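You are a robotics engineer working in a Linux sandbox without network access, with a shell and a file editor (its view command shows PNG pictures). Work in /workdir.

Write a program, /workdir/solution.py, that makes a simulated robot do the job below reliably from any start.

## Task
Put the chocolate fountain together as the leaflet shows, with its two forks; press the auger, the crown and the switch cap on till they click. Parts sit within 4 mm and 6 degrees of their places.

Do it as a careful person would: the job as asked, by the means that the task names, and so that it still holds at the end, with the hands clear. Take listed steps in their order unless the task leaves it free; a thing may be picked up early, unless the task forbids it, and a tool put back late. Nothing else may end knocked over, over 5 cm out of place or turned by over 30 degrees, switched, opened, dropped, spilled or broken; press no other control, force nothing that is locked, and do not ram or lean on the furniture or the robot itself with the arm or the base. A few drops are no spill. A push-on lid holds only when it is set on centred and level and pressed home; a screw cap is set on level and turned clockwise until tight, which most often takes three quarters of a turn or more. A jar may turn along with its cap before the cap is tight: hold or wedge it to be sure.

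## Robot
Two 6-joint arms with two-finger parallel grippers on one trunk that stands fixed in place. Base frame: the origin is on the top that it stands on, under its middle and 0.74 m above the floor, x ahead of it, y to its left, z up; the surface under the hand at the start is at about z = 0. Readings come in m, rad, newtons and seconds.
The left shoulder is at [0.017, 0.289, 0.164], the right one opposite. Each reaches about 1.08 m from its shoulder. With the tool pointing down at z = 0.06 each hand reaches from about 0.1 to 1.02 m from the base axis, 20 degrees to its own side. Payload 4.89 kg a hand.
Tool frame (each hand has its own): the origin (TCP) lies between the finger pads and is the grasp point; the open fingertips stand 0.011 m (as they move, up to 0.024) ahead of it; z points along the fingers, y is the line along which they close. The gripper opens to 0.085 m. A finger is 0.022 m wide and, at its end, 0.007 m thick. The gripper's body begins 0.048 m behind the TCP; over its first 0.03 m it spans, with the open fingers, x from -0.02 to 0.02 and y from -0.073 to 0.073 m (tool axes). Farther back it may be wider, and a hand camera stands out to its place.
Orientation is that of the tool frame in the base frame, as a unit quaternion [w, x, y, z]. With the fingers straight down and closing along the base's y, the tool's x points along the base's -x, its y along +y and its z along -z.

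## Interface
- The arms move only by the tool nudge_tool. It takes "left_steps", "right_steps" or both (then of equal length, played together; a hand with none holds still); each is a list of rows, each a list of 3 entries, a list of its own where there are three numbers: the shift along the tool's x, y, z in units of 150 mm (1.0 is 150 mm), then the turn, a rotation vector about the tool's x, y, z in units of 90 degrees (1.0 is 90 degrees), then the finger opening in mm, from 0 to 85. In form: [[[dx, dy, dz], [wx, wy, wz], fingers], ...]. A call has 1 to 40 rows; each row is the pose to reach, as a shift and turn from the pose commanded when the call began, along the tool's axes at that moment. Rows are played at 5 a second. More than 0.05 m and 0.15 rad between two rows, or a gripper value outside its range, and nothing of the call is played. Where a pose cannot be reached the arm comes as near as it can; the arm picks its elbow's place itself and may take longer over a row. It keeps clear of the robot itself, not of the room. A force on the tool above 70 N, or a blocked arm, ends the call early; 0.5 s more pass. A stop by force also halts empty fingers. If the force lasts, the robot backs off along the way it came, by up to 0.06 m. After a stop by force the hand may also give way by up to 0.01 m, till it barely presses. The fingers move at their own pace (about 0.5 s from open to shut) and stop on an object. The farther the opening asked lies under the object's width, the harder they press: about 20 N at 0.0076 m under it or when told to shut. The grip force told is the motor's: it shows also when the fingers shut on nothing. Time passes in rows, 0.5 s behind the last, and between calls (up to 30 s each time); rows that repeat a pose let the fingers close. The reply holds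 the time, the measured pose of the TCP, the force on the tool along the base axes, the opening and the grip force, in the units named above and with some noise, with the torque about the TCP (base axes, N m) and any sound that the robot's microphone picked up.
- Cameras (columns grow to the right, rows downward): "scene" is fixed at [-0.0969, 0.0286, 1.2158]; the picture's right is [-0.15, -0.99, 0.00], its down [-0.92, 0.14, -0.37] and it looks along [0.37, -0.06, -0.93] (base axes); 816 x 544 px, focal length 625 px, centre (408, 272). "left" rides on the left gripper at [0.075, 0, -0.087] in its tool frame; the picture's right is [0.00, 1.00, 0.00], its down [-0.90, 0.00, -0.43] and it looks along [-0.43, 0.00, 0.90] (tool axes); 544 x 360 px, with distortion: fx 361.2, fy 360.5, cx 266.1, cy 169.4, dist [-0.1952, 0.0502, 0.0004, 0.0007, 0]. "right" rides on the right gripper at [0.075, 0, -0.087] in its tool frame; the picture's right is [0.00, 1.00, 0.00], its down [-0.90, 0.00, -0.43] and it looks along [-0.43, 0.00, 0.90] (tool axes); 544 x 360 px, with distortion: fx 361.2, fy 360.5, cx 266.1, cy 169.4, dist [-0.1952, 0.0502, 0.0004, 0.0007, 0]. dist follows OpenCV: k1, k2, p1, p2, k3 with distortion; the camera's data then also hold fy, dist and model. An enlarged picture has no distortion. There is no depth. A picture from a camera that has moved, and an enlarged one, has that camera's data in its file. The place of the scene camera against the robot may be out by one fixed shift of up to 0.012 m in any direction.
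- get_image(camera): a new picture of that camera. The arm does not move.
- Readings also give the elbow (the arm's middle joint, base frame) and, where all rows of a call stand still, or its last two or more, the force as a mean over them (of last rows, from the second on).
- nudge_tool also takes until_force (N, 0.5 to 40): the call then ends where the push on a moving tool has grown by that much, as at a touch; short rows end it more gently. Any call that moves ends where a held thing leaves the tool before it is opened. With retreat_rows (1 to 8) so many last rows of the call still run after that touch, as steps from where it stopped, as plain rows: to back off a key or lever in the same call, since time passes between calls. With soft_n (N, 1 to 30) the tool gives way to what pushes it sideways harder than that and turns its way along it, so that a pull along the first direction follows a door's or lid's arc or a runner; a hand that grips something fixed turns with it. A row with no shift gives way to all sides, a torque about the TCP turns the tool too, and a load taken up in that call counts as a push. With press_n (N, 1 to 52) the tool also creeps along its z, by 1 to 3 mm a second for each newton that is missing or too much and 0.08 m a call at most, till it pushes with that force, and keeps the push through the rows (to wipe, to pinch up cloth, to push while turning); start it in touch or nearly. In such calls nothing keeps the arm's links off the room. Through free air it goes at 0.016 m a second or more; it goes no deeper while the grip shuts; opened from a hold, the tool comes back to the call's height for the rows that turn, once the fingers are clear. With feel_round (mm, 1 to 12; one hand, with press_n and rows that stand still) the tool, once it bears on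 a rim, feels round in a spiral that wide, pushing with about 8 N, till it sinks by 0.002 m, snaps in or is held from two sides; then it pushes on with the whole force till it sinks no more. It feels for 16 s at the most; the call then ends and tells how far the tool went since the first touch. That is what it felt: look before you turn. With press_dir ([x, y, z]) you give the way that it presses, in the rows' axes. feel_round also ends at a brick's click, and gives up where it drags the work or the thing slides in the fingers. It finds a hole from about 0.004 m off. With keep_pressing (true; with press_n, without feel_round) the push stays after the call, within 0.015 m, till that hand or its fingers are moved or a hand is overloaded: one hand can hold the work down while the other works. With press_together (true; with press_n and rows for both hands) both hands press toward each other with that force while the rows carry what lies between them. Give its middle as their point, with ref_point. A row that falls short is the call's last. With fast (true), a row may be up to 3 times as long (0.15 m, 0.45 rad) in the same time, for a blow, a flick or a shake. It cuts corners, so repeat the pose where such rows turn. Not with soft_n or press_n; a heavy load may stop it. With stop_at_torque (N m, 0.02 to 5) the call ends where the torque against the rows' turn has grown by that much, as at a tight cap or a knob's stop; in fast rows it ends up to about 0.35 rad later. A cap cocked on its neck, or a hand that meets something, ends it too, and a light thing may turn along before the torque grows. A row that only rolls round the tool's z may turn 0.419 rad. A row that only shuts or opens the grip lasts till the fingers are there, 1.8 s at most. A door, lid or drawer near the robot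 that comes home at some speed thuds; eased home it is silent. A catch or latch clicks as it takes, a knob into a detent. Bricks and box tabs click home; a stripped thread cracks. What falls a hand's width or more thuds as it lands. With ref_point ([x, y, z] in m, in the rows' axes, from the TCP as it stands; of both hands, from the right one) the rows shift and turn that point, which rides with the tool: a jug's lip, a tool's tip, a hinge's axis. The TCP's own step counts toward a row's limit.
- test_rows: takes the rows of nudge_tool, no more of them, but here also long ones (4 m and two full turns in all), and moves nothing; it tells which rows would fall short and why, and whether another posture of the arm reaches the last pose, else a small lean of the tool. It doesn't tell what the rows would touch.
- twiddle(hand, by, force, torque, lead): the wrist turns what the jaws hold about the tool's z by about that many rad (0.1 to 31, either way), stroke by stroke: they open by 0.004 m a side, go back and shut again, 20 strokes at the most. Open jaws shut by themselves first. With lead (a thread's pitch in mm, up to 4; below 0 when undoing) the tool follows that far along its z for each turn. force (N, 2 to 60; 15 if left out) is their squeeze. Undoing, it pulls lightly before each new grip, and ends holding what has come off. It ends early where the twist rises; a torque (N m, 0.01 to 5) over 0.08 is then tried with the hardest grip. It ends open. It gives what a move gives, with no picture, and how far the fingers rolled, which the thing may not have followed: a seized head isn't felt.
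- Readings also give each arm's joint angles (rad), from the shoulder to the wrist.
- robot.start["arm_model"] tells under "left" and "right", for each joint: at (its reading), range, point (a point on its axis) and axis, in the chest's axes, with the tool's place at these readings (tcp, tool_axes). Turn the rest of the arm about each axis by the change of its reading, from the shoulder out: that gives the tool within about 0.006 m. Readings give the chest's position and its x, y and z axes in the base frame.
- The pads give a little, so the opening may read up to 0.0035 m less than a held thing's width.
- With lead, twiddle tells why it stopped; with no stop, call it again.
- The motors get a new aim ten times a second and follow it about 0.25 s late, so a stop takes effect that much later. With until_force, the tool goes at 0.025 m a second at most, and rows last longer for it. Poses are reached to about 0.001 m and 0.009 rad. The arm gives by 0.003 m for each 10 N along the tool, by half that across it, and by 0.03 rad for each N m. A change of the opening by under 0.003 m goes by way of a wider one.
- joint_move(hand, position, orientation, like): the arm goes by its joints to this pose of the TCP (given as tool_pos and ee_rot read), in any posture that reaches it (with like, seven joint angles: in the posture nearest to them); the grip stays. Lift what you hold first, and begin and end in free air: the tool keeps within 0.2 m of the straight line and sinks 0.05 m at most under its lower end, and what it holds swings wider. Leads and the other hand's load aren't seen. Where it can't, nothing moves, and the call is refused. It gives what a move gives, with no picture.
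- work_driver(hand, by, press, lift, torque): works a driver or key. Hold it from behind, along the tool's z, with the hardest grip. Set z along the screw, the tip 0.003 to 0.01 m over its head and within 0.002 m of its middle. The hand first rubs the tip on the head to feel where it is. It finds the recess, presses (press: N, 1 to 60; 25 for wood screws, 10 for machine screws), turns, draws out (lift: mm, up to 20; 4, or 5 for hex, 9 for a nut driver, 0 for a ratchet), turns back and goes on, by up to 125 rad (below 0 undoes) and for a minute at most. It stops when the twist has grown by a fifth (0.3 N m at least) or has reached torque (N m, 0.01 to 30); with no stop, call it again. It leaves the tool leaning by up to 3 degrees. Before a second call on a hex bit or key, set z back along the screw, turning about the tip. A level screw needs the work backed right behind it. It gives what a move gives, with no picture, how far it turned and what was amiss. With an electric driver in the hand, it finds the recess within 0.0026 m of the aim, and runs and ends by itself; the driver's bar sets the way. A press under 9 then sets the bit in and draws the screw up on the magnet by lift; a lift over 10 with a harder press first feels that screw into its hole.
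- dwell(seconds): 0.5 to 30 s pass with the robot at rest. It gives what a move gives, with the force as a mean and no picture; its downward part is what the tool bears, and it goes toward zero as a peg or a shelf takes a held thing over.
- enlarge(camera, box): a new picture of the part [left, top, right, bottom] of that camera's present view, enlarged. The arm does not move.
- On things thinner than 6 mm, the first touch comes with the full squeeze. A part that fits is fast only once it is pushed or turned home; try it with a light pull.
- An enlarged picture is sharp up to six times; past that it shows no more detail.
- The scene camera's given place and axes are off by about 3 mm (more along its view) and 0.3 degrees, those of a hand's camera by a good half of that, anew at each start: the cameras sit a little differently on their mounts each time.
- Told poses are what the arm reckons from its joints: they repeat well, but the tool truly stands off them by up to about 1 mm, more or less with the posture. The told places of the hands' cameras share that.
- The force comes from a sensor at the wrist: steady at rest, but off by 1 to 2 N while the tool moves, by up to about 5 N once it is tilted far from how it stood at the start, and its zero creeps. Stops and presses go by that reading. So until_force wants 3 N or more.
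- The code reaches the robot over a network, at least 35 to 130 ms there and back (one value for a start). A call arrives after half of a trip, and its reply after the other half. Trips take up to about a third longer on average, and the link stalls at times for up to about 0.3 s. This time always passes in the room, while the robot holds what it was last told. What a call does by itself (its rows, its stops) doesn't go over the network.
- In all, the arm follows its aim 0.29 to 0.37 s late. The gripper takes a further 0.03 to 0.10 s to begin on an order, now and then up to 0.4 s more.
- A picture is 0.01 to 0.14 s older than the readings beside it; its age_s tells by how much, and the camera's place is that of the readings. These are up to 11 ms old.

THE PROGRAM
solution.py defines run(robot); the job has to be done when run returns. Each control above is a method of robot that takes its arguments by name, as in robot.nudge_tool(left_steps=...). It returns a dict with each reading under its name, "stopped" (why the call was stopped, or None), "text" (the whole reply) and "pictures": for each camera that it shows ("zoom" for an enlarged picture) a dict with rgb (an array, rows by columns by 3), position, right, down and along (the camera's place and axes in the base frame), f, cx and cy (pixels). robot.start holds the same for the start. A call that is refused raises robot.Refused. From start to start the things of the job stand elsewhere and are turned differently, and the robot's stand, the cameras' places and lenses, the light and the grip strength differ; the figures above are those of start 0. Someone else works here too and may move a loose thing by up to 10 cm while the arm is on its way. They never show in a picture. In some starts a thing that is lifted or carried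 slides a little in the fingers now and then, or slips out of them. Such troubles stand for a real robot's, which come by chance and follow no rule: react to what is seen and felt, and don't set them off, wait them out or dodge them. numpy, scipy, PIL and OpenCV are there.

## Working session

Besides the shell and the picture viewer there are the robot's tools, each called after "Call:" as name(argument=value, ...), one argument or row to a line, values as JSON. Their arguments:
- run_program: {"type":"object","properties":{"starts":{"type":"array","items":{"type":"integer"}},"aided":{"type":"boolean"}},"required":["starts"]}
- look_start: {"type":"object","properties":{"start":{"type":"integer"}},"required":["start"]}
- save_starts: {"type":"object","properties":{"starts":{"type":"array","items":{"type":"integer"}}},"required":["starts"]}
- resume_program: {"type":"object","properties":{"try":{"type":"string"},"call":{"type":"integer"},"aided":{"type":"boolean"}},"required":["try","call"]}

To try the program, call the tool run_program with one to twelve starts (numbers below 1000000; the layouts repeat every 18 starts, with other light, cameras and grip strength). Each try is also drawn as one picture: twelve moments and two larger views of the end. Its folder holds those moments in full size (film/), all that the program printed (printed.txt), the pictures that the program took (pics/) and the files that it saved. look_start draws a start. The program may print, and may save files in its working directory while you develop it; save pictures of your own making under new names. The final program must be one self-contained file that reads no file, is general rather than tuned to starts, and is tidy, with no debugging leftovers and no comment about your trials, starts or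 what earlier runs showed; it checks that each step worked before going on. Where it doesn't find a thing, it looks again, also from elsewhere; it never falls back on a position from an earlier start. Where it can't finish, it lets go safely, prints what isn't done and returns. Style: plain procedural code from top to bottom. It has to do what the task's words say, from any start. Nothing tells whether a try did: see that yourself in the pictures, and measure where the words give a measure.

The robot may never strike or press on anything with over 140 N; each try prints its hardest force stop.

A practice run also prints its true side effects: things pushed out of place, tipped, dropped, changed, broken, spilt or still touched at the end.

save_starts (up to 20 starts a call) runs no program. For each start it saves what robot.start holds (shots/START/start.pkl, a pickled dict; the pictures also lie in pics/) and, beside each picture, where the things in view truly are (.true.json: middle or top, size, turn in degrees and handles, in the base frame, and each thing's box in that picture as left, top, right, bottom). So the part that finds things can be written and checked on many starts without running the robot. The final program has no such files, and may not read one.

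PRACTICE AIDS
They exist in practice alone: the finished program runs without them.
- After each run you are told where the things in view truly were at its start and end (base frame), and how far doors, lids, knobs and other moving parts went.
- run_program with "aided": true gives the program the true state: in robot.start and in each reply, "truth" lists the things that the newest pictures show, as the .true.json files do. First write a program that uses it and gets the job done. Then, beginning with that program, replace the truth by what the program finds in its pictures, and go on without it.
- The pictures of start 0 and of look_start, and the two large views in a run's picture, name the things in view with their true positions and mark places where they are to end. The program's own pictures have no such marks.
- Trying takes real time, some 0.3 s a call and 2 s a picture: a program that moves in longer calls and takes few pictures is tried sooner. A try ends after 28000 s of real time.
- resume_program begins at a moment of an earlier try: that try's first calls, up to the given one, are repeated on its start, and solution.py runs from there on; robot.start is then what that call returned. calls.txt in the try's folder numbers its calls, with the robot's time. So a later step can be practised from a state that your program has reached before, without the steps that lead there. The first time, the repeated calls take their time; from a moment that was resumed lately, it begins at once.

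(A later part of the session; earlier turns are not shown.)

```bash
cd /workdir && ls && wc -l src/*.py && cat dev/mk.sh && cat src/80_plan.py
```

```text
dev
pics
runs
shots
solution.py
src
start0
tmp
   167 src/10_shapes.py
   222 src/20_robot.py
   219 src/30_motion.py
   413 src/40_vision.py
   211 src/50_find.py
   222 src/60_look.py
   146 src/70_grasp.py
    93 src/80_plan.py
   367 src/90_work.py
  2060 total
#!/bin/bash
cd /workdir; cat src/*.py dev/hook.py "$@" > solution.py; python3 -m py_compile solution.py && rm -rf __pycache__
# ---------------------------------------------------------------------------
# Choosing the next move
# ---------------------------------------------------------------------------

# The leaflet's steps: what each part goes onto, where on the base, its foot's height over the board once it is
# seated, and the height of what it has to pass over.
STEPS = {"cap": ("switch", SWITCH_AT, 0.0165, 0.026),
         "basin": ("motor", NOWHERE, 0.058, 0.081),
         "auger": ("motor", NOWHERE, 0.0705, 0.092),
         "tower": ("basin", NOWHERE, 0.062, 0.195),
         "large tier": ("tower", NOWHERE, 0.092, 0.195),
         "middle tier": ("tower", NOWHERE, 0.1215, 0.195),
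         "small tier": ("tower", NOWHERE, 0.150, 0.195),
         "crown": ("tower", NOWHERE, 0.1845, 0.195),
         "green fork": ("sleeve", SLEEVE_AT["green fork"], 0.013, 0.063),
         "yellow fork": ("sleeve", SLEEVE_AT["yellow fork"], 0.013, 0.063)}
CLICKING = ("cap", "auger", "crown")
HOVER = 0.016
EASY = -1.2         # a plan of this merit is taken without looking for a better one
DETOUR = 0.7        # what it costs in merit to put a part down on the way


def target_of(name):
    """The pose of what a part goes onto."""
    onto, at, _, _ = STEPS[name]
    return WORLD[onto] if onto in MOUNTED else compose(WORLD["base"], (at, EYE))


def seat_of(name):
    return target_of(name)[0] * [1, 1, 0] + (BOARD_TOP + STEPS[name][2]) * UP, EYE


def hover_rise(name):
    return STEPS[name][3] + HOVER - STEPS[name][2]


def possible(merits):
    """Which grasps can be reached at all."""
    return np.isfinite(merits).any((0, 2))


def best_of(plans):
    return max(plans, key=lambda plan: plan["merit"], default={"merit": -np.inf})


def straight_plan(name, things):
    """The best plan that takes a part to its seat; the less good grasps are tried only if need be."""
    for wanted in (np.arange(len(grasps(name)[0])) < 16, True):
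        takes = access(name, WORLD[name], things, wanted=wanted)
        plan = best_plan(name, takes, None, access(name, seat_of(name), things, hover_rise(name), possible(takes)))
        if plan["merit"] > 0.5:
            break
    return plan


def shifting_plan(name, things, kept_free=()):
    """The best plan that leaves a part at a free spot from where it can go straight to its seat."""
    takes, options = access(name, WORLD[name], things), []
    if possible(takes).any():
        at_seat = access(name, seat_of(name), things, hover_rise(name))
        for spot in free_spots(name, middle(name, WORLD[name]), things, kept_free):
            for goal in resting_goals(name, spot):
                there = access(name, goal, things, wanted=possible(takes) | possible(at_seat))
                plan, onward = best_plan(name, takes, goal, there), best_plan(name, there, None, at_seat)["merit"]
                worse, better = sorted([plan["merit"], onward])
                options.append(dict(plan, merit=0.8 * worse + 0.2 * better - DETOUR))
                if best_of(options)["merit"] > EASY + 0.5:
                    return best_of(options)
    return best_of(options)


def take_merit(name, things):
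    return np.max(grasps(name)[0][:, None] + access(name, WORLD[name], things))


def next_plan(name):
    """The plan to carry out now for a part: its goal is None if it leads to the seat.

    A part that can't go straight there is first put down in a better way, or a neighbour is moved aside."""
    centre, options = middle(name, WORLD[name]), [straight_plan(name, world_without(name))]
    if best_of(options)["merit"] < EASY:
        options.append(shifting_plan(name, world_without(name)))
    apart = {other: np.linalg.norm(middle(other, WORLD[other]) - centre) - half_size(other)
             for other in loose_parts() if other in world_without(name)}
    for other in sorted(apart, key=lambda other: apart[other] + ("fork" in other)):
        if best_of(options)["merit"] < EASY - 1.5 and apart[other] < 0.15:
            freed = take_merit(name, world_without(name, other))
            if freed > take_merit(name, world_without(name)) + 0.7:
                plan = shifting_plan(other, world_without(other), [centre])
                options.append(dict(plan, merit=min(plan["merit"], freed - 2 * DETOUR)))
    return best_of(options) if np.isfinite(best_of(options)["merit"]) else None
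```

```bash
cd /workdir && cat src/90_work.py
```

```text
# ---------------------------------------------------------------------------
# Taking, carrying and letting go
# ---------------------------------------------------------------------------

SQUEEZE = 0.012     # how far under a part's width the fingers are asked to shut
TOUCH = 4           # newtons


def held_pose(hand):
    return compose(tool_now(hand), HELD[hand][1])


def tool_for(hand, goal):
    """The tool's pose that brings the held part to a goal by the least turn."""
    axes = held_pose(hand)[1]
    spin = goal[1] @ frame_along(axes[:, 2] @ goal[1]).T @ goal[1].T
    return compose((goal[0], spin @ axes), invert(HELD[hand][1]))


def holding(hand):
    return NOW[hand + "_opening"] > ASKED[hand] + 0.004 and NOW[hand + "_grasp_force"] > 4


def rise_clear(robot, hand):
    """Goes straight up till the hand and its load are clear of things, but not up against the robot itself."""
    here, rises = tool_now(hand), np.arange(0.03, 0.2, 0.01)
    joints = solve_joints(hand, (here[0] + rises[:, None] * UP, np.broadcast_to(here[1], (len(rises), 3, 3))))
    joints = joints[np.logical_and.accumulate(np.isfinite(joints).all(1))]
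    if len(joints):
        load = HELD.get(hand)
        own = np.minimum(arm_gap(hand, joints, load), gap_between_arms(hand, joints, joints_now(OTHER[hand]), load))
        allowed = np.logical_and.accumulate(own >= min(own[0], 0.025))
        merits = np.minimum(free_gap(hand, joints), TRAVEL_GAP) - 0.01 * rises[:len(joints)]
        slide(robot, hand, lifted(here, rises[np.argmax(merits[allowed])]), 0.008)


def come_over(robot, hand, tool, rise):
    """Travels to a place from where the hand can go straight down to a pose."""
    over = lifted(tool, rise)
    joints = solve_joints(hand, over)[0]
    return np.isfinite(joints).all() and travel(robot, hand, joints, then=line(over, tool, 0.02))


def bear_down(robot, hand, goal, force):
    """Goes down to somewhat below a pose, or till it bears with a force; gives the height left over the pose."""
    slide(robot, hand, lifted(goal, -0.006 - 0.0003 * force), 0.002, until_force=force)
    return tool_now(hand)[0][2] - goal[0][2]


def check_grip(hand, view, standing=False):
    """Measures how the part sits in the fingers, where it may have slid or swung unless it still stands."""
    name, tool, pose = HELD[hand][0], tool_now(hand), held_pose(hand)
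    pinch = pose[0] + pose[1][:, 2] * ((tool[0] + 0.014 * tool[1][:, 2] - pose[0]) @ pose[1][:, 2])
    near = slack([MM, MM, 0.1 * MM] if standing else [0.4 * MM, 0.4 * MM, 1.5 * MM], 0.5)
    fits = [fit(name, pose, [view], near, pinch)]
    for shift, swing in ((3 * MM, 5), (9 * MM, 18))[:1 if standing else 2]:
        wide = slack([shift, 0.3 * MM, shift], [0.3, swing], 0, tool[1])
        found = climb(name, pose, [view], wide, [shift / 2, shift / 3, MM, 0.5 * MM], pinch)[0]
        fits.append(fit(name, found, [view], slack([MM, 0.5 * MM, MM], [0.3, 1], 0, tool[1]), pinch))
    best = max(quality for _, quality in fits)
    if best > 0.27:
        HELD[hand] = name, compose(invert(tool), next(pose for pose, quality in fits if quality > best - 0.1))
    return best > 0.27 or best == 0


def take(robot, plan):
    """Comes down on a part and grips it, provided that it still is where it was seen."""
    name, hand, width = plan["name"], plan["hand"], plan["width"]
    tool = compose(WORLD[name], plan["tool"])
    SHUNNED.append(tool)
    rise = max(extent(name, WORLD[name])[:, 2].max() + 0.045 - tool[0][2], 0.05)
    ASKED[hand] = width + SPARE
    if not (come_over(robot, hand, tool, rise) or come_over(robot, hand, tool, 0.045)):
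        return False
    view = close_up(robot, hand, extent(name, WORLD[name]), 0.012)
    pose, quality = fit(name, WORLD[name], [view], slack([MM, MM, 0]))
    if 0 < quality < 0.27:
        return False
    WORLD[name], tool = pose, compose(pose, plan["tool"])
    slide(robot, hand, lifted(tool, tool_now(hand)[0][2] - tool[0][2]))
    if not slide(robot, hand, tool, 0.005, until_force=6):
        set_fingers(robot, hand, width - SQUEEZE)
    if holding(hand) and abs(NOW[hand + "_opening"] - width + MM) < 0.004:
        place, axes = compose(invert(tool_now(hand)), WORLD.pop(name))
        HELD[hand] = name, (place * [1, 0, 1], frame_along(unit(axes[:, 2] * [1, 0, 1])))
        if check_grip(hand, close_up(robot, hand, extent(name, held_pose(hand)), 0.008), standing=True):
            SHUNNED.pop()
            rise_clear(robot, hand)
            return True
        WORLD[name] = pose
        del HELD[hand]
    set_fingers(robot, hand, max(width, NOW[hand + "_opening"] - 0.004) + SPARE)
    rise_clear(robot, hand)
    return False


def carry(robot, hand, goal, rise):
    """Brings the held part over a goal, turned to where the hand has room."""
    name, grip = HELD[hand]
    puts = round_about(compose(tool_for(hand, goal), grip), invert(grip))
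    merits = ease([hand], puts, NOW[hand + "_opening"] + MM, WORLD, rise)[0]
    merits -= 0.3 * np.nan_to_num(effort(hand, solve_joints(hand, lifted(puts, rise))))
    merits[0] += turning_cost(name)
    for best in np.argsort(-merits)[:5]:
        if np.isfinite(merits[best]) and holding(hand) and come_over(robot, hand, picked(puts, best), rise):
            return holding(hand)
    return False


def let_go(robot, hand):
    name, pose = HELD[hand][0], held_pose(hand)
    del HELD[hand]
    note(name, pose)
    LEADS[name] = [(1.0, WORLD[name])]
    opening = NOW[hand + "_opening"] + 0.002
    if lean_of(pose) > 45:
        # The fingers first give only a little, and fence a lying part in till it has stopped rolling.
        set_fingers(robot, hand, opening + 0.002)
        NOW.update(robot.dwell(seconds=3))
    set_fingers(robot, hand, opening + SPARE)
    rise_clear(robot, hand)


def set_down(robot, hand, goal):
    """Leaves the held part at rest at a free place."""
    name = HELD[hand][0]
    if not carry(robot, hand, goal, 0.04):
        return False
    check_grip(hand, close_up(robot, hand, extent(name, held_pose(hand)), 0.008))
    tool = tool_for(hand, goal)
    settle(robot, hand, lifted(tool, 0.025))
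    bear_down(robot, hand, lifted(tool, -0.008), TOUCH)
    if not holding(hand):
        return False
    let_go(robot, hand)
    return True


def empty_hand(robot, hand):
    """Sets down what a hand still holds, or notes where to look for what has slipped out of it."""
    name, centre = HELD[hand][0], middle(HELD[hand][0], held_pose(hand))
    for spot in free_spots(name, centre, WORLD):
        for goal in resting_goals(name, spot):
            if holding(hand) and set_down(robot, hand, goal):
                return
    centre = middle(name, held_pose(hand))
    if holding(hand):
        bear_down(robot, hand, lifted(tool_now(hand), -centre[2]), TOUCH)
        let_go(robot, hand)
        return
    del HELD[hand]
    set_fingers(robot, hand, ASKED[hand] + SQUEEZE)
    WORLD[name] = picked(resting_poses(name, centre[None], UP), 0)
    LEADS[name] = [(1.0, seat_of(name))] * bool(np.linalg.norm((centre - seat_of(name)[0])[:2]) < 0.02)
    rise_clear(robot, hand)


# ---------------------------------------------------------------------------
# Putting the parts on
# ---------------------------------------------------------------------------

CAUGHT = 0.0045     # a part that bears higher than this over its seat has caught on a rim
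POKES = np.concatenate([axes_at(90, count) * ring * MM for ring, count in ((0, 1), (1.0, 6), (2.0, 10), (3.1, 14))])
SURVEY_SHIFTS = np.array([[0, 0, 0], [0.05, 0.06, -0.03], [-0.04, -0.05, -0.03]])


def clicked():
    return any("snap" in sound or "click" in sound for sound in HEARD)


def seat_seen(name, view):
    """A part's seat, going by where a picture shows what it goes onto."""
    onto, target = STEPS[name][0], target_of(name)
    searched = climb(onto, target, [view], slack([4 * MM, 4 * MM, 0]), [2 * MM, MM, 0.5 * MM])[0]
    fits = [fit(onto, start, [view], slack([0.8 * MM, 0.8 * MM, 0.6 * MM])) for start in (target, searched)]
    found, quality = fits[1] if fits[1][1] > fits[0][1] + 0.06 else fits[0]
    return seat_of(name)[0] + (found[0] - target[0]) * [1, 1, 0] * (quality > 0.27), EYE


def felt(robot, hand):
    """The level part of the force on the resting tool."""
    NOW.update(robot.dwell(seconds=0.5))
    return np.array(NOW[hand + "_force"]) * [1, 1, 0]


def poke_round(robot, hand, goal, left, free):
    """Tries places round a goal where the held part has caught, first those that it is pushed toward.

    Gives the first goal at which it sinks further, and the height that is left there."""
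    push = unit(felt(robot, hand) - free)
    for offset in POKES[np.argsort(np.linalg.norm(POKES, axis=1) - 0.45 * POKES @ push)]:
        aim = goal[0] + offset, goal[1]
        if offset.any():
            slide(robot, hand, lifted(tool_now(hand), 0.003))
            slide(robot, hand, lifted(aim, left + 0.003), until_force=TOUCH)
        reached = bear_down(robot, hand, aim, TOUCH)
        if reached < left - 0.003 or clicked() or not holding(hand):
            return aim, reached
    return None, left


def insert(robot, hand, seat):
    """Lowers the held part onto its seat, and pushes it till it clicks if it is one that does."""
    name, goal = HELD[hand][0], tool_for(hand, seat)
    settle(robot, hand, lifted(goal, hover_rise(name) - 0.008))
    HEARD.clear()
    free = felt(robot, hand)
    left = bear_down(robot, hand, goal, TOUCH + 2 * (name == "tower"))
    while goal and left > CAUGHT and holding(hand) and not clicked():
        goal, left = poke_round(robot, hand, goal, left, free)
    down = abs(left) <= CAUGHT and holding(hand)
    for force in (10, 20):
        if down and name in CLICKING and not clicked():
            bear_down(robot, hand, goal, force)
    return down or clicked()


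def mount(robot, hand):
    """Lines the held part up with its seat and puts it on; follows the base where that has been pushed a little."""
    name = HELD[hand][0]
    for _ in range(6):
        if not carry(robot, hand, seat_of(name), hover_rise(name)):
            return False
        view = close_up(robot, hand, np.r_[extent(name, held_pose(hand)), extent(name, seat_of(name))], 0.008)
        if not check_grip(hand, view):
            return False
        seat, pose = seat_seen(name, view), held_pose(hand)
        drift = seat[0] - seat_of(name)[0]
        if np.linalg.norm(drift) > 0.0025:
            move_base((WORLD["base"][0] + drift, WORLD["base"][1]))
        if np.linalg.norm(pose[0] - lifted(seat, hover_rise(name))[0]) < 0.005 and lean_of(pose) < 2.5:
            if insert(robot, hand, seat):
                return True
            slide(robot, hand, lifted(tool_now(hand), seat[0][2] + hover_rise(name) - held_pose(hand)[0][2]), 0.005)
    return False


def on_seat(name, pose):
    off = pose[0] - seat_of(name)[0]
    return np.linalg.norm(off[:2]) < 0.005 and abs(off[2]) < 0.0035 and lean_of(pose) < 5


def seen_seated(robot, hand, name):
    """Whether a picture shows a part on its seat, where it was let go."""
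    pose = WORLD[name][0] * [1, 1, 0] + seat_of(name)[0] * UP, EYE
    view = close_up(robot, hand, extent(name, pose), 0.01)
    pose, quality = fit(name, pose, [view], slack([0.8 * MM, 0.8 * MM, 0.5 * MM], 1))
    return quality > 0.3 and on_seat(name, pose)


def press_home(robot, name):
    """Presses a part that sits on its seat down with the fingertips."""
    opening = 0.04 if name == "crown" else 0.0
    tools = round_about(WORLD[name], ((height(name) + tip_reach(opening)) * UP, TOOL_DOWN))
    merits = ease(SIDE, lifted(tools, 0.006), opening, WORLD, 0.03)
    for best in np.argsort(-merits.ravel())[:5]:
        hand, tool = list(SIDE)[best // len(SPINS)], picked(tools, best % len(SPINS))
        ASKED[hand] = opening
        if np.isfinite(merits.flat[best]) and come_over(robot, hand, tool, 0.03):
            left = bear_down(robot, hand, tool, 30)
            rise_clear(robot, hand)
            return left < CAUGHT
    return False


def hands_for(name):
    """Both hands, first the one that is likely to take a part."""
    plan = straight_plan(name, world_without(name))
    hand = plan["hand"] if np.isfinite(plan["merit"]) else "left" if WORLD[name][0][1] > 0 else "right"
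    return hand, OTHER[hand]


def follow_leads(robot, name):
    """Looks closely at the likeliest places of a part till it is found."""
    tried = []
    for _, pose in LEADS[name]:
        if len(tried) < 3 and all(np.linalg.norm(middle(name, pose) - centre) > 0.02 for centre in tried):
            tried.append(middle(name, pose))
            note(name, pose)
            if examine(robot, hands_for(name), name):
                LEADS[name] = [(1.0, WORLD[name])]
                return True
    return False


def locate(robot, name):
    """Finds a part at close range, searching ever wider if it isn't where it was seen."""
    last = WORLD.get(name)
    if follow_leads(robot, name):
        return True
    if last:
        WORLD[name] = last
        look_round(robot, hands_for(name), name)
        if follow_leads(robot, name):
            return True
    for shift in SURVEY_SHIFTS:
        find_parts(loose_parts(), survey(robot, shift))
        if follow_leads(robot, name):
            return True
    return False


def look_again(robot, name):
    """Surveys the other loose parts anew, in case one of them has come to stand in the way."""
    find_parts([other for other in loose_parts() if other != name], survey(robot, SURVEY_SHIFTS[RANDOM.integers(3)]))


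def put_on(robot, name):
    """Does one step of the leaflet, and tries again where something goes wrong."""
    for attempt in range(12):
        if attempt % 3 == 2:
            look_again(robot, name)
        if not locate(robot, name):
            return False
        if on_seat(name, WORLD[name]) and (name not in CLICKING or press_home(robot, name)):
            return True
        plan = next_plan(name)
        if plan and plan["name"] != name:
            plan = locate(robot, plan["name"]) and name in WORLD and next_plan(name)
        if plan and take(robot, plan):
            hand = plan["hand"]
            if plan["goal"]:
                set_down(robot, hand, plan["goal"])
            elif mount(robot, hand):
                fast = name not in CLICKING or clicked()
                let_go(robot, hand)
                if seen_seated(robot, hand, name) and fast:
                    return True
            if hand in HELD:
                empty_hand(robot, hand)
                find_base_again(robot)
    return False


def look_at_room(robot):
    """Finds the base, what stands round it and the parts, and calibrates both cameras on the base."""
    for shift in SURVEY_SHIFTS:
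        views = survey(robot, shift)
        for hand in SIDE:
            learn_wood(hand, views)
        if find_room(views):
            find_parts(list(SURE), views)
            for hand in SIDE:
                calibrate(robot, hand)
            find_parts(list(SURE), views)
            return True
    return False


def run(robot):
    NOW.update(robot.start)
    for hand in SIDE:
        ARM_FOOT[hand] = np.array(robot.start["arm_model"][hand]["point"][0]) + robot.start["chest position"] * UP
        LENS[hand] = {key: robot.start["pictures"][hand][key] for key in ("f", "fy", "cx", "cy", "dist")}
        ASKED[hand] = WIDE_OPEN
    WORLD.update({"table": (NOWHERE, EYE), "mast": (NOWHERE, EYE), "back wall": (0.69 * EYE[0], EYE),
                  "side wall": (0.54 * EYE[1], EYE)})
    if look_at_room(robot):
        for name in STEPS:
            if not put_on(robot, name):
                break
            WORLD[name] = seat_of(name)
            MOUNTED.append(name)
    for hand in SIDE:
        park(robot, hand)
    missing = [name for name in STEPS if name not in MOUNTED]
    print("Not put on: " + ", ".join(missing) if missing else "The fountain is put together.")
```

```bash
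cd /workdir && cat src/20_robot.py src/30_motion.py
```

```text
# ---------------------------------------------------------------------------
# The robot's body and its clearances
# ---------------------------------------------------------------------------

SIDE = {"left": -1.0, "right": 1.0}
OTHER = {"left": "right", "right": "left"}
UPPER_ARM, FOREARM, WRIST_OFFSET, WRIST_LENGTH, TOOL_LENGTH = 0.425, 0.392, 0.134, 0.1, 0.242
JOINT_LOW = np.array([-2.85, -1.55, 0.25, -1.05, 0.35, -2.95])
JOINT_HIGH = np.array([1.5, 1.85, 2.78, 4.65, 2.8, 2.95])     # the first keeps the arm in front of the mast
TOOL_DOWN = np.diag([-1.0, 1.0, -1.0])
CAMERA_AT = np.array([0.075, 0.0, -0.087])
CAMERA_AXES = np.array([[0, 1, 0], [-0.9024, 0, -0.4308], [-0.4308, 0, 0.9024]])
WIDE_OPEN = 0.085

ARM_FOOT = {}   # hand: where its first two joint axes meet
NOW = {}        # the latest readings
WORLD = {}      # name: pose of everything that stands somewhere
MOUNTED = []    # the parts that are on the fountain
HELD = {}       # hand: (name, pose in the tool's frame)
ASKED = {}      # hand: the finger opening last asked for
BIAS = {hand: np.zeros(3) for hand in SIDE}     # what each arm's told places are off by, near the fountain


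def arm_frames(hand, joints):
    """The arm's plane, its joints' places and the tool's pose, for rows of joint angles."""
    joints = np.atleast_2d(joints)
    yaw = SIDE[hand] * joints[:, 0]
    ahead = np.stack([np.cos(yaw), np.sin(yaw), 0 * yaw], -1)
    across = np.cross(UP, ahead)
    angles = np.cumsum(np.c_[joints[:, 1:3], np.pi / 2 - joints[:, 3]], axis=1).T[..., None]
    upper, fore, link = np.sin(angles) * ahead + np.cos(angles) * UP
    inward = SIDE[hand] * across
    elbow = ARM_FOOT[hand] + UPPER_ARM * upper
    wrist = elbow + FOREARM * fore
    z = np.cos(joints[:, 4:5]) * inward + np.sin(joints[:, 4:5]) * np.cross(across, link)
    x = -link * np.cos(joints[:, 5:6]) - SIDE[hand] * np.cross(z, link) * np.sin(joints[:, 5:6])
    place = wrist + WRIST_OFFSET * inward + WRIST_LENGTH * link + TOOL_LENGTH * z
    return inward, elbow, wrist, link, (place, np.stack([x, np.cross(z, x), z], -1))


def tool_poses(hand, joints):
    return arm_frames(hand, joints)[-1]


def solve_joints(hand, poses):
    """Joint angles with the elbow up; NaN where a pose is out of reach."""
    side, axes = SIDE[hand], np.reshape(poses[1], (-1, 3, 3))
    x, z = axes[..., 0], axes[..., 2]
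    wrist = np.atleast_2d(poses[0]) - TOOL_LENGTH * z - ARM_FOOT[hand]
    with np.errstate(invalid="ignore"):
        yaw = np.arctan2(wrist[:, 1], wrist[:, 0]) - np.arcsin(side * WRIST_OFFSET / np.hypot(*wrist[:, :2].T))
        ahead = np.stack([np.cos(yaw), np.sin(yaw), 0 * yaw], -1)
        across = np.cross(UP, ahead)
        link = unit(np.cross(z, across))
        wrist = wrist - WRIST_LENGTH * link
        out, up = np.sum(wrist * ahead, -1), wrist[:, 2]
        elbow = np.arccos((out ** 2 + up ** 2 - UPPER_ARM ** 2 - FOREARM ** 2) / (2 * UPPER_ARM * FOREARM))
        shoulder = np.arctan2(out, up) - np.arctan2(FOREARM * np.sin(elbow), UPPER_ARM + FOREARM * np.cos(elbow))
        pitch = shoulder + elbow - np.arctan2(-link[:, 2], np.sum(link * ahead, -1))
        swing = np.arccos(side * np.sum(z * across, -1))
        roll = np.arctan2(-side * np.sum(x * np.cross(z, link), -1), -np.sum(x * link, -1))
        joints = np.stack([side * yaw, shoulder, elbow, pitch, swing, roll], -1)
        joints[~np.all((joints > JOINT_LOW) & (joints < JOINT_HIGH), axis=1)] = np.nan
    return joints


def joints_now(hand):
    return np.delete(NOW[hand + "_joint angles"], 2)


def tool_now(hand):
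    return NOW[hand + "_tool_pos"] + BIAS[hand], Rotation.from_quat(np.roll(NOW[hand + "_ee_rot"], -1)).as_matrix()


def tip_reach(opening):
    """How far the fingertips stand ahead of the TCP."""
    return np.sqrt(0.0575 ** 2 - (opening / 2 - 0.0057) ** 2) - 0.0331


def finger_balls(opening):
    """The finger on the tool's +y side, as balls (x, y, z, radius) in mm."""
    face, tip = opening / 2 / MM, tip_reach(opening) / MM
    joint, pivot = np.array([face + 7.5, tip - 44.5]), np.array([13.2, -77.5])
    swing = 0.57 - np.arcsin((joint[0] - pivot[0]) / 57.5)
    crank = np.array([30.6, -83.5]) + 30 * np.array([np.cos(swing), np.sin(swing)])
    balls = [(x, face + 3.75, tip - 3.75 - 6 * k, 3.75) for x in (-7.3, 0, 7.3) for k in range(6)]
    balls += [(x, face + y, tip, 0) for x in (-11, -5.5, 0, 5.5, 11) for y in (0, 7.5)]
    balls += [(x, face, tip - z, 0) for x in (-11, 11) for z in (6, 12, 18)]
    balls += [(x, face + 9.5, tip - 10 - 8 * k, 4.7) for x in (-6, 6) for k in range(4)]
    balls += [(x, *at, 6) for x in (-13.5, -4.5, 4.5, 13.5) for at in np.linspace(joint, pivot, 7)]
    balls += [(x, *at, 8.5) for x in (-10, 0, 10) for at in np.linspace(joint + [15, -5], crank, 5)]
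    return np.array(balls) * MM


@lru_cache(None)
def hand_balls(opening):
    balls = [(x, y, z, r) for x in (-7, 7) for y, z, r in ((-14, -59, 12), (0, -58, 12), (14, -59, 12),
                                                         (-26, -75, 14), (26, -75, 14))]
    balls += [(27 * np.cos(a), 27 * np.sin(a), -102, 11) for a in np.arange(8) * np.pi / 4]
    balls += [(0, 0, -128, 39), (0, 0, -160, 41), (0, 0, -195, 41), (-40, 0, -88, 20), (-40, 0, -104, 20),
              (77, 0, -92, 21), (52, 0, -105, 12)]
    finger = finger_balls(opening)
    return np.r_[finger, finger * [1, -1, 1, 1], np.array(balls) * MM]


@lru_cache(None)
def part_balls(name):
    """Points on the outside of a part, in its own frame."""
    corners = PROFILES[PIECES[name][0][0]][:, :2]
    points = []
    for start, end in zip(corners, np.roll(corners, -1, 0)):
        for r, z in np.linspace(start, end, 1 + int(np.linalg.norm(end - start) / 0.02), endpoint=False):
            if r >= 0.6 * corners[:, 0].max() or z in (0, corners[:, 1].max()):
                angles = np.linspace(0, 2 * np.pi, 6 + int(r / 0.003), endpoint=False)
                points += [(r * np.cos(a), r * np.sin(a), z, 0) for a in angles]
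    return np.array(points)


def placed(balls, poses):
    """Balls carried to each of a batch of poses."""
    centres = np.reshape(poses[0], (-1, 1, 3)) + balls[:, :3] @ np.reshape(poses[1], (-1, 3, 3)).transpose(0, 2, 1)
    return np.concatenate([centres, np.broadcast_to(balls[:, 3:], (*centres.shape[:2], 1))], -1)


def arm_balls(hand, joints):
    """The links, from the foot (balls 0-2) by the shoulder (3-13) and the elbow (14-23) to the wrist."""
    inward, elbow, wrist, link, (_, axes) = arm_frames(hand, joints)
    foot = ARM_FOOT[hand] + 0 * elbow
    knuckle = wrist + WRIST_OFFSET * inward
    balls = [(foot - drop * UP, size) for drop, size in ((0.14, 0.077), (0.07, 0.064), (0, 0.064))]
    balls += [(foot + offset * inward, size) for offset, size in ((0.07, 0.062), (0.12, 0.064), (0.162, 0.07))]
    balls += [(foot + share * (elbow - foot) + 0.138 * inward, 0.052) for share in np.linspace(0.11, 0.89, 8)]
    balls += [(elbow + offset * inward, 0.062) for offset in (0.15, 0.08, 0.015)]
    balls += [(elbow + share * (wrist - elbow) + 0.007 * inward, 0.043) for share in np.linspace(0.15, 0.88, 7)]
    balls += [(wrist + offset * inward, 0.045) for offset in (-0.01, 0.06, WRIST_OFFSET)]
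    balls += [(knuckle + offset * link, 0.045) for offset in (-0.025, 0.05, WRIST_LENGTH)]
    balls += [(knuckle + WRIST_LENGTH * link - 0.025 * axes[..., 2], 0.045)]
    return np.stack([np.c_[centre, np.full(len(centre), size)] for centre, size in balls], 1)


def hull_balls(hand, joints, load=None):
    """A few large balls round the hand and its load, for keeping off the robot itself."""
    balls = np.array([(0, 0, -190, 42), (0, 0, -150, 42), (0, 0, -110, 52), (77, 0, -92, 23), (-40, 0, -95, 25),
                      (0, 50, -72, 28), (0, -50, -72, 28), (0, 50, -38, 26), (0, -50, -38, 26), (0, 0, -60, 30),
                      (0, 42, 0, 20), (0, -42, 0, 20), (0, 0, 5, 25)]) * MM
    if load:
        balls = np.r_[balls, placed(part_balls(load[0])[::3] + [0, 0, 0, 0.003], load[1])[0]]
    return placed(balls, tool_poses(hand, joints))


def ball_gap(one, other):
    squares = ((one[:, :, None, :3] ** 2).sum(-1) + (other[:, None, :, :3] ** 2).sum(-1)
               - 2 * one[..., :3] @ other[..., :3].transpose(0, 2, 1))
    return (np.sqrt(abs(squares)) - one[:, :, None, 3] - other[:, None, :, 3]).min((1, 2))


@lru_cache(None)
def distance_table(piece):
    """Signed distance to a profile, over radius and height, in cells of a quarter millimetre."""
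    corners = PROFILES[piece][:, :2]
    cells = (np.r_[corners, corners[:1]] + [0, 0.02]) / 0.00025
    inside = np.zeros(tuple(int(size) + 80 for size in cells.max(0)[::-1]), np.uint8)
    cv2.fillPoly(inside, [np.round(cells).astype(np.int32)], 1)
    outward, inward = (cv2.distanceTransform(mask, cv2.DIST_L2, cv2.DIST_MASK_PRECISE) for mask in (1 - inside, inside))
    return (outward - inward) * 0.00025


def distance_to(name, pose, points):
    local = (points - pose[0]) @ pose[1]
    nearest = np.full(points.shape[:-1], 9.0)
    for planes in BODIES.get(name, ()):
        nearest = np.minimum(nearest, (local @ planes[:, :3].T - planes[:, 3]).max(-1))
    for piece, offset in PIECES.get(name, ()):
        table = distance_table(piece)
        out = np.hypot(local[..., 0] - offset[0], local[..., 1] - offset[1]) / 0.00025
        up = (local[..., 2] + 0.02) / 0.00025
        column, row = np.minimum(out, table.shape[1] - 1), np.clip(up, 0, table.shape[0] - 1)
        beyond = np.hypot(out - column, up - row) * 0.00025
        nearest = np.minimum(nearest, table[(row + 0.5).astype(int), (column + 0.5).astype(int)] + 0.9 * beyond)
    return nearest


def gap_to(things, balls, enough=0.05):
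    """The least gap between each set of balls and the things, up to what is enough."""
    gaps = np.full(len(balls), enough)
    centres = balls[..., :3].mean(1)
    reach = (np.linalg.norm(balls[..., :3] - centres[:, None], axis=-1) + balls[..., 3]).max(1)
    for name, pose in things.items():
        near = np.flatnonzero(distance_to(name, pose, centres) - reach < gaps)
        gap = distance_to(name, pose, balls[near, :, :3]) - balls[near, :, 3]
        gaps[near] = np.minimum(gaps[near], gap.min(1))
    return gaps


def world_without(*names):
    return {name: pose for name, pose in WORLD.items() if name not in names}


def gap_between_arms(hand, joints, other_joints, load=None):
    arms = (hand, joints, load), (OTHER[hand], other_joints, HELD.get(OTHER[hand]))
    return ball_gap(*(np.concatenate([arm_balls(side, angles), hull_balls(side, angles, held)], 1)
                      for side, angles, held in arms))


def arm_gap(hand, joints, load=None):
    """How far the arm's links stay from the room, and its hand from its own links and the mast."""
    links, hull = arm_balls(hand, joints), hull_balls(hand, joints, load)
    own = np.minimum(ball_gap(hull, links[:, :22]), ball_gap(links[:, 24:], links[:, :14]))
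    own = np.minimum(own, ball_gap(hull, arm_balls(OTHER[hand], joints_now(OTHER[hand]))[:, :3]))
    return np.minimum(np.minimum(own, gap_to({"mast": WORLD["mast"]}, hull)), gap_to(WORLD, links[:, 3:]))


def free_gap(hand, joints):
    """The least gap of the whole arm, with its load, to everything else."""
    load = HELD.get(hand)
    balls = hand_balls(round(ASKED[hand], 3))
    if load:
        balls = np.r_[hand_balls(round(NOW[hand + "_opening"], 3)), placed(part_balls(load[0]), load[1])[0]]
    gaps = np.minimum(gap_to(WORLD, placed(balls, tool_poses(hand, joints))), arm_gap(hand, joints, load) - 0.005)
    return np.minimum(gaps, gap_between_arms(hand, joints, joints_now(OTHER[hand]), load) - 0.015)


# ---------------------------------------------------------------------------
# Moving
# ---------------------------------------------------------------------------

TRAVEL_GAP = 0.02
OVER_ALL = 0.155    # an empty hand keeps above the tallest loose part, which may not be where it was seen
LEVERS = np.array([0.6, 0.6, 0.45, 0.25, 0.25, 0.12])       # how far the hand goes for each joint's turn
HEARD = []          # the sounds that moves have made


def rows_to(hand, poses):
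    place, axes = tool_now(hand)
    shifts = (poses[0] - place) @ axes / 0.15
    turns = Rotation.from_matrix(axes.T @ poses[1]).as_rotvec() / (np.pi / 2)
    for k in range(1, len(turns)):
        if np.linalg.norm(turns[k] - turns[k - 1]) > 2:
            turns[k] -= 4 * unit(turns[k])
    return [[shift.tolist(), spin.tolist(), ASKED[hand] / MM] for shift, spin in zip(shifts, turns)]


def nudge(robot, hand, rows, **options):
    """Plays rows; tells why they were stopped, if they were."""
    try:
        NOW.update(robot.nudge_tool(**{hand + "_steps": rows}, **options))
    except robot.Refused:
        return "refused"
    HEARD.extend(told for told in NOW["text"].splitlines() if told.startswith("heard"))
    return NOW["stopped"]


def play(robot, hand, poses, **options):
    for first in range(0, len(poses[0]), 40):
        stopped = nudge(robot, hand, rows_to(hand, picked(poses, slice(first, first + 40))), **options)
        if stopped:
            return stopped
    return None


def line(start, end, step):
    """Poses from one to the other, without the first."""
    spin = Rotation.from_matrix(end[1] @ start[1].T).as_rotvec()
    count = int(np.ceil(max(np.linalg.norm(end[0] - start[0]), 0.3 * np.linalg.norm(spin), 1e-6) / step))
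    shares = np.arange(1, count + 1)[:, None] / count
    return start[0] + shares * (end[0] - start[0]), turn(shares * spin) @ start[1]


def joined(*paths):
    return np.concatenate([path[0] for path in paths]), np.concatenate([path[1] for path in paths])


def picked(poses, index):
    return poses[0][index], poses[1][index]


def slide(robot, hand, goal, step=0.015, **options):
    path = line(tool_now(hand), goal, step)
    return play(robot, hand, joined(path, picked(path, [-1])), **options)


def settle(robot, hand, goal):
    """Goes to a near pose and takes out what is left of the error."""
    for _ in range(3):
        stopped = slide(robot, hand, goal)
        place, axes = tool_now(hand)
        if stopped or (np.linalg.norm(place - goal[0]) < 0.3 * MM and np.abs(axes - goal[1]).max() < 0.003):
            break
    return stopped


def set_fingers(robot, hand, opening):
    ASKED[hand] = float(np.clip(opening, 0, WIDE_OPEN))
    nudge(robot, hand, [[[0, 0, 0], [0, 0, 0], ASKED[hand] / MM]] * 3)


def joint_line(corners):
    """Joint angles along straight legs between corners, about a centimetre of the hand apart."""
    legs = [corners[0][None]]
    for start, end in zip(corners, corners[1:]):
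        legs.append(np.linspace(start, end, 2 + int(np.abs(end - start) @ LEVERS / 0.01))[1:])
    return np.concatenate(legs)


def raised(hand, joints, rise):
    place, axes = tool_poses(hand, joints)
    return solve_joints(hand, (place + rise * UP, axes))[0]


def roomy(hand, postures, ends):
    """Which postures of a way keep their distance; close to its ends they may be as tight as those are."""
    postures = np.r_[ends, postures]
    gaps, places = free_gap(hand, postures), tool_poses(hand, postures)[0]
    wanted = gaps[:2] - 0.002 + 0.15 * np.linalg.norm(places[2:, None] - places[:2], axis=-1)
    return gaps[2:] >= np.minimum(wanted.min(1), TRAVEL_GAP)


def all_roomy(hand, way, ends):
    return roomy(hand, way[3::6], ends).all() and roomy(hand, way, ends).all()


def arched_ways(hand, ends):
    """Ways that go up, across and down, the low ones first."""
    yield joint_line(ends)
    heights = tool_poses(hand, ends)[0][:, 2]
    for level in np.arange(heights.min() + 0.03, 0.5, 0.035):
        tops = [raised(hand, end, max(level - z, 0)) for end, z in zip(ends, heights)]
        if np.isfinite(tops).all():
            yield joint_line([ends[0], *tops, ends[1]])


def winding_ways(hand, ends):
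    """Ways round what stands between: trees of clear legs grow from both ends, toward random postures."""
    trees = [[[end]] for end in ends]
    for tree, end in zip(trees, ends):
        tops = [raised(hand, end, rise) for rise in (0.04, 0.08, 0.14)]
        tree += [[end, top] for top in tops if np.isfinite(top).all() and all_roomy(hand, joint_line([end, top]), ends)]
    spreads = np.linspace(0.1, 1, 400)[:, None] * [0.5, 0.8, 0.8, 0.8, 0.8, 1]
    aims = ends[0] + RANDOM.uniform(size=(400, 1)) * (ends[1] - ends[0]) + RANDOM.normal(0, spreads)
    aims = np.clip(aims, JOINT_LOW, JOINT_HIGH)
    aims = aims[(tool_poses(hand, aims)[0][:, 2] > OVER_ALL + 0.025) & (free_gap(hand, aims) > TRAVEL_GAP + 0.01)]
    for aim in aims[:80]:
        reached = []
        for tree in trees:
            branch = min(tree, key=lambda corners: np.abs(corners[-1] - aim) @ LEVERS)
            leg = joint_line([branch[-1], aim])
            clear = np.argmin(np.r_[roomy(hand, leg, ends), False])
            reached.append(clear == len(leg))
            if reached[-1] or clear > 8:
                tree.append(branch + [aim if reached[-1] else leg[clear - 5]])
        if all(reached):
            yield joint_line(trees[0][-1] + trees[1][-1][-2::-1])


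def find_way(hand, goal):
    """Clear ways to these joint angles; for an empty hand, the high ones come first."""
    ends, lower = np.array([joints_now(hand), goal]), []
    for way in arched_ways(hand, ends):
        if all_roomy(hand, way, ends):
            places = tool_poses(hand, way)[0]
            slopes = places[[0, -1], 2] + np.linalg.norm((places[:, None] - places[[0, -1]])[..., :2], axis=-1)
            if hand in HELD or np.all(places[:, 2] > np.minimum(slopes.min(1), OVER_ALL + 0.025) - 0.01):
                yield way
            else:
                lower.append(way)
    yield from islice(winding_ways(hand, ends), 2)
    yield from lower


def paced(hand, way, step):
    """Rows along a way, gathering speed at its start and easing off at its end."""
    places, axes = tool_poses(hand, way)
    spins = Rotation.from_matrix(axes[1:] @ axes[:-1].transpose(0, 2, 1)).magnitude()
    length = np.r_[0, np.cumsum(np.maximum(np.linalg.norm(np.diff(places, axis=0), axis=1), 0.32 * spins) + 1e-6)]
    count = int(length[-1] / step) + 3
    speeds = np.minimum(1, 0.4 * np.minimum(np.arange(1, count + 1), np.arange(count, 0, -1)))
    marks = np.r_[np.cumsum(speeds) / speeds.sum(), 1] * length[-1]
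    return tool_poses(hand, np.stack([np.interp(marks, length, angles) for angles in way.T], -1))


def reachable(robot, hand, poses):
    """Asks the robot whether it would follow these poses."""
    some = np.unique(np.linspace(0, len(poses[0]) - 1, 40).round().astype(int))
    try:
        return "fall short" not in robot.test_rows(**{hand + "_steps": rows_to(hand, picked(poses, some))})["text"]
    except robot.Refused:
        return False


def parking_places(hand):
    """Folded postures, turned to various sides."""
    places = np.array([[SIDE[hand] * np.radians(yaw), shoulder, elbow, shoulder + elbow, np.pi / 2, 0]
                       for shoulder, elbow in ((-0.55, 1.75), (-0.8, 1.6), (-0.35, 1.0))
                       for yaw in -SIDE[hand] * np.array([0, 20, 45, 75, -20, -45])])
    return places[arm_gap(hand, places, HELD.get(hand)) > 0.03]


def gap_to_parked(hand, joints):
    """How far an arm that reaches toward the other one stays from it, when that is parked as well as can be."""
    gaps = np.ones(len(joints))
    near = np.linalg.norm(tool_poses(hand, joints)[0] - ARM_FOOT[OTHER[hand]], axis=1) < 0.42
    if near.any():
        gaps[near] = np.max([gap_between_arms(hand, joints[near], place) for place in parking_places(OTHER[hand])], 0)
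    return gaps


def room_left(hand, postures, other_joints):
    """The gap between the arms along a way; its end counts most, as the rest of it can bend."""
    gaps = gap_between_arms(hand, postures, other_joints, HELD.get(hand))
    return min(gaps[0], max(gaps.min(), 0.04 + gaps.min() / 10))


def make_way(robot, hand, goal):
    """Parks the other arm where it leaves room for the way to these joint angles, unless it does already."""
    other, postures = OTHER[hand], joint_line([goal, joints_now(hand)])[::4]
    staying = room_left(hand, postures, joints_now(other))
    if staying < 0.07:
        places = parking_places(other)
        rooms = np.array([room_left(hand, postures, place) for place in places])
        best = np.argmax(np.minimum(rooms, 0.15) - 0.0003 * np.arange(len(rooms)))
        if rooms[best] > staying + 0.005 and not follow(robot, other, places[best]):
            follow(robot, hand, parking_places(hand)[0])
            follow(robot, other, places[best])


def follow(robot, hand, goal, then=None):
    """Takes a clear way to these joint angles, provided that the poses `then` can be reached from there."""
    for _, way in zip(range(3), find_way(hand, goal)):
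        poses = paced(hand, way, 0.03 if hand in HELD else 0.042)
        if reachable(robot, hand, poses if then is None else joined(poses, then)):
            stopped = play(robot, hand, poses)
            return not stopped and np.linalg.norm(tool_now(hand)[0] - poses[0][-1]) < 0.005
    return False


def travel(robot, hand, goal, then=None):
    """Moves the other arm aside if need be, and goes to these joint angles."""
    make_way(robot, hand, goal)
    return follow(robot, hand, goal, then)
```

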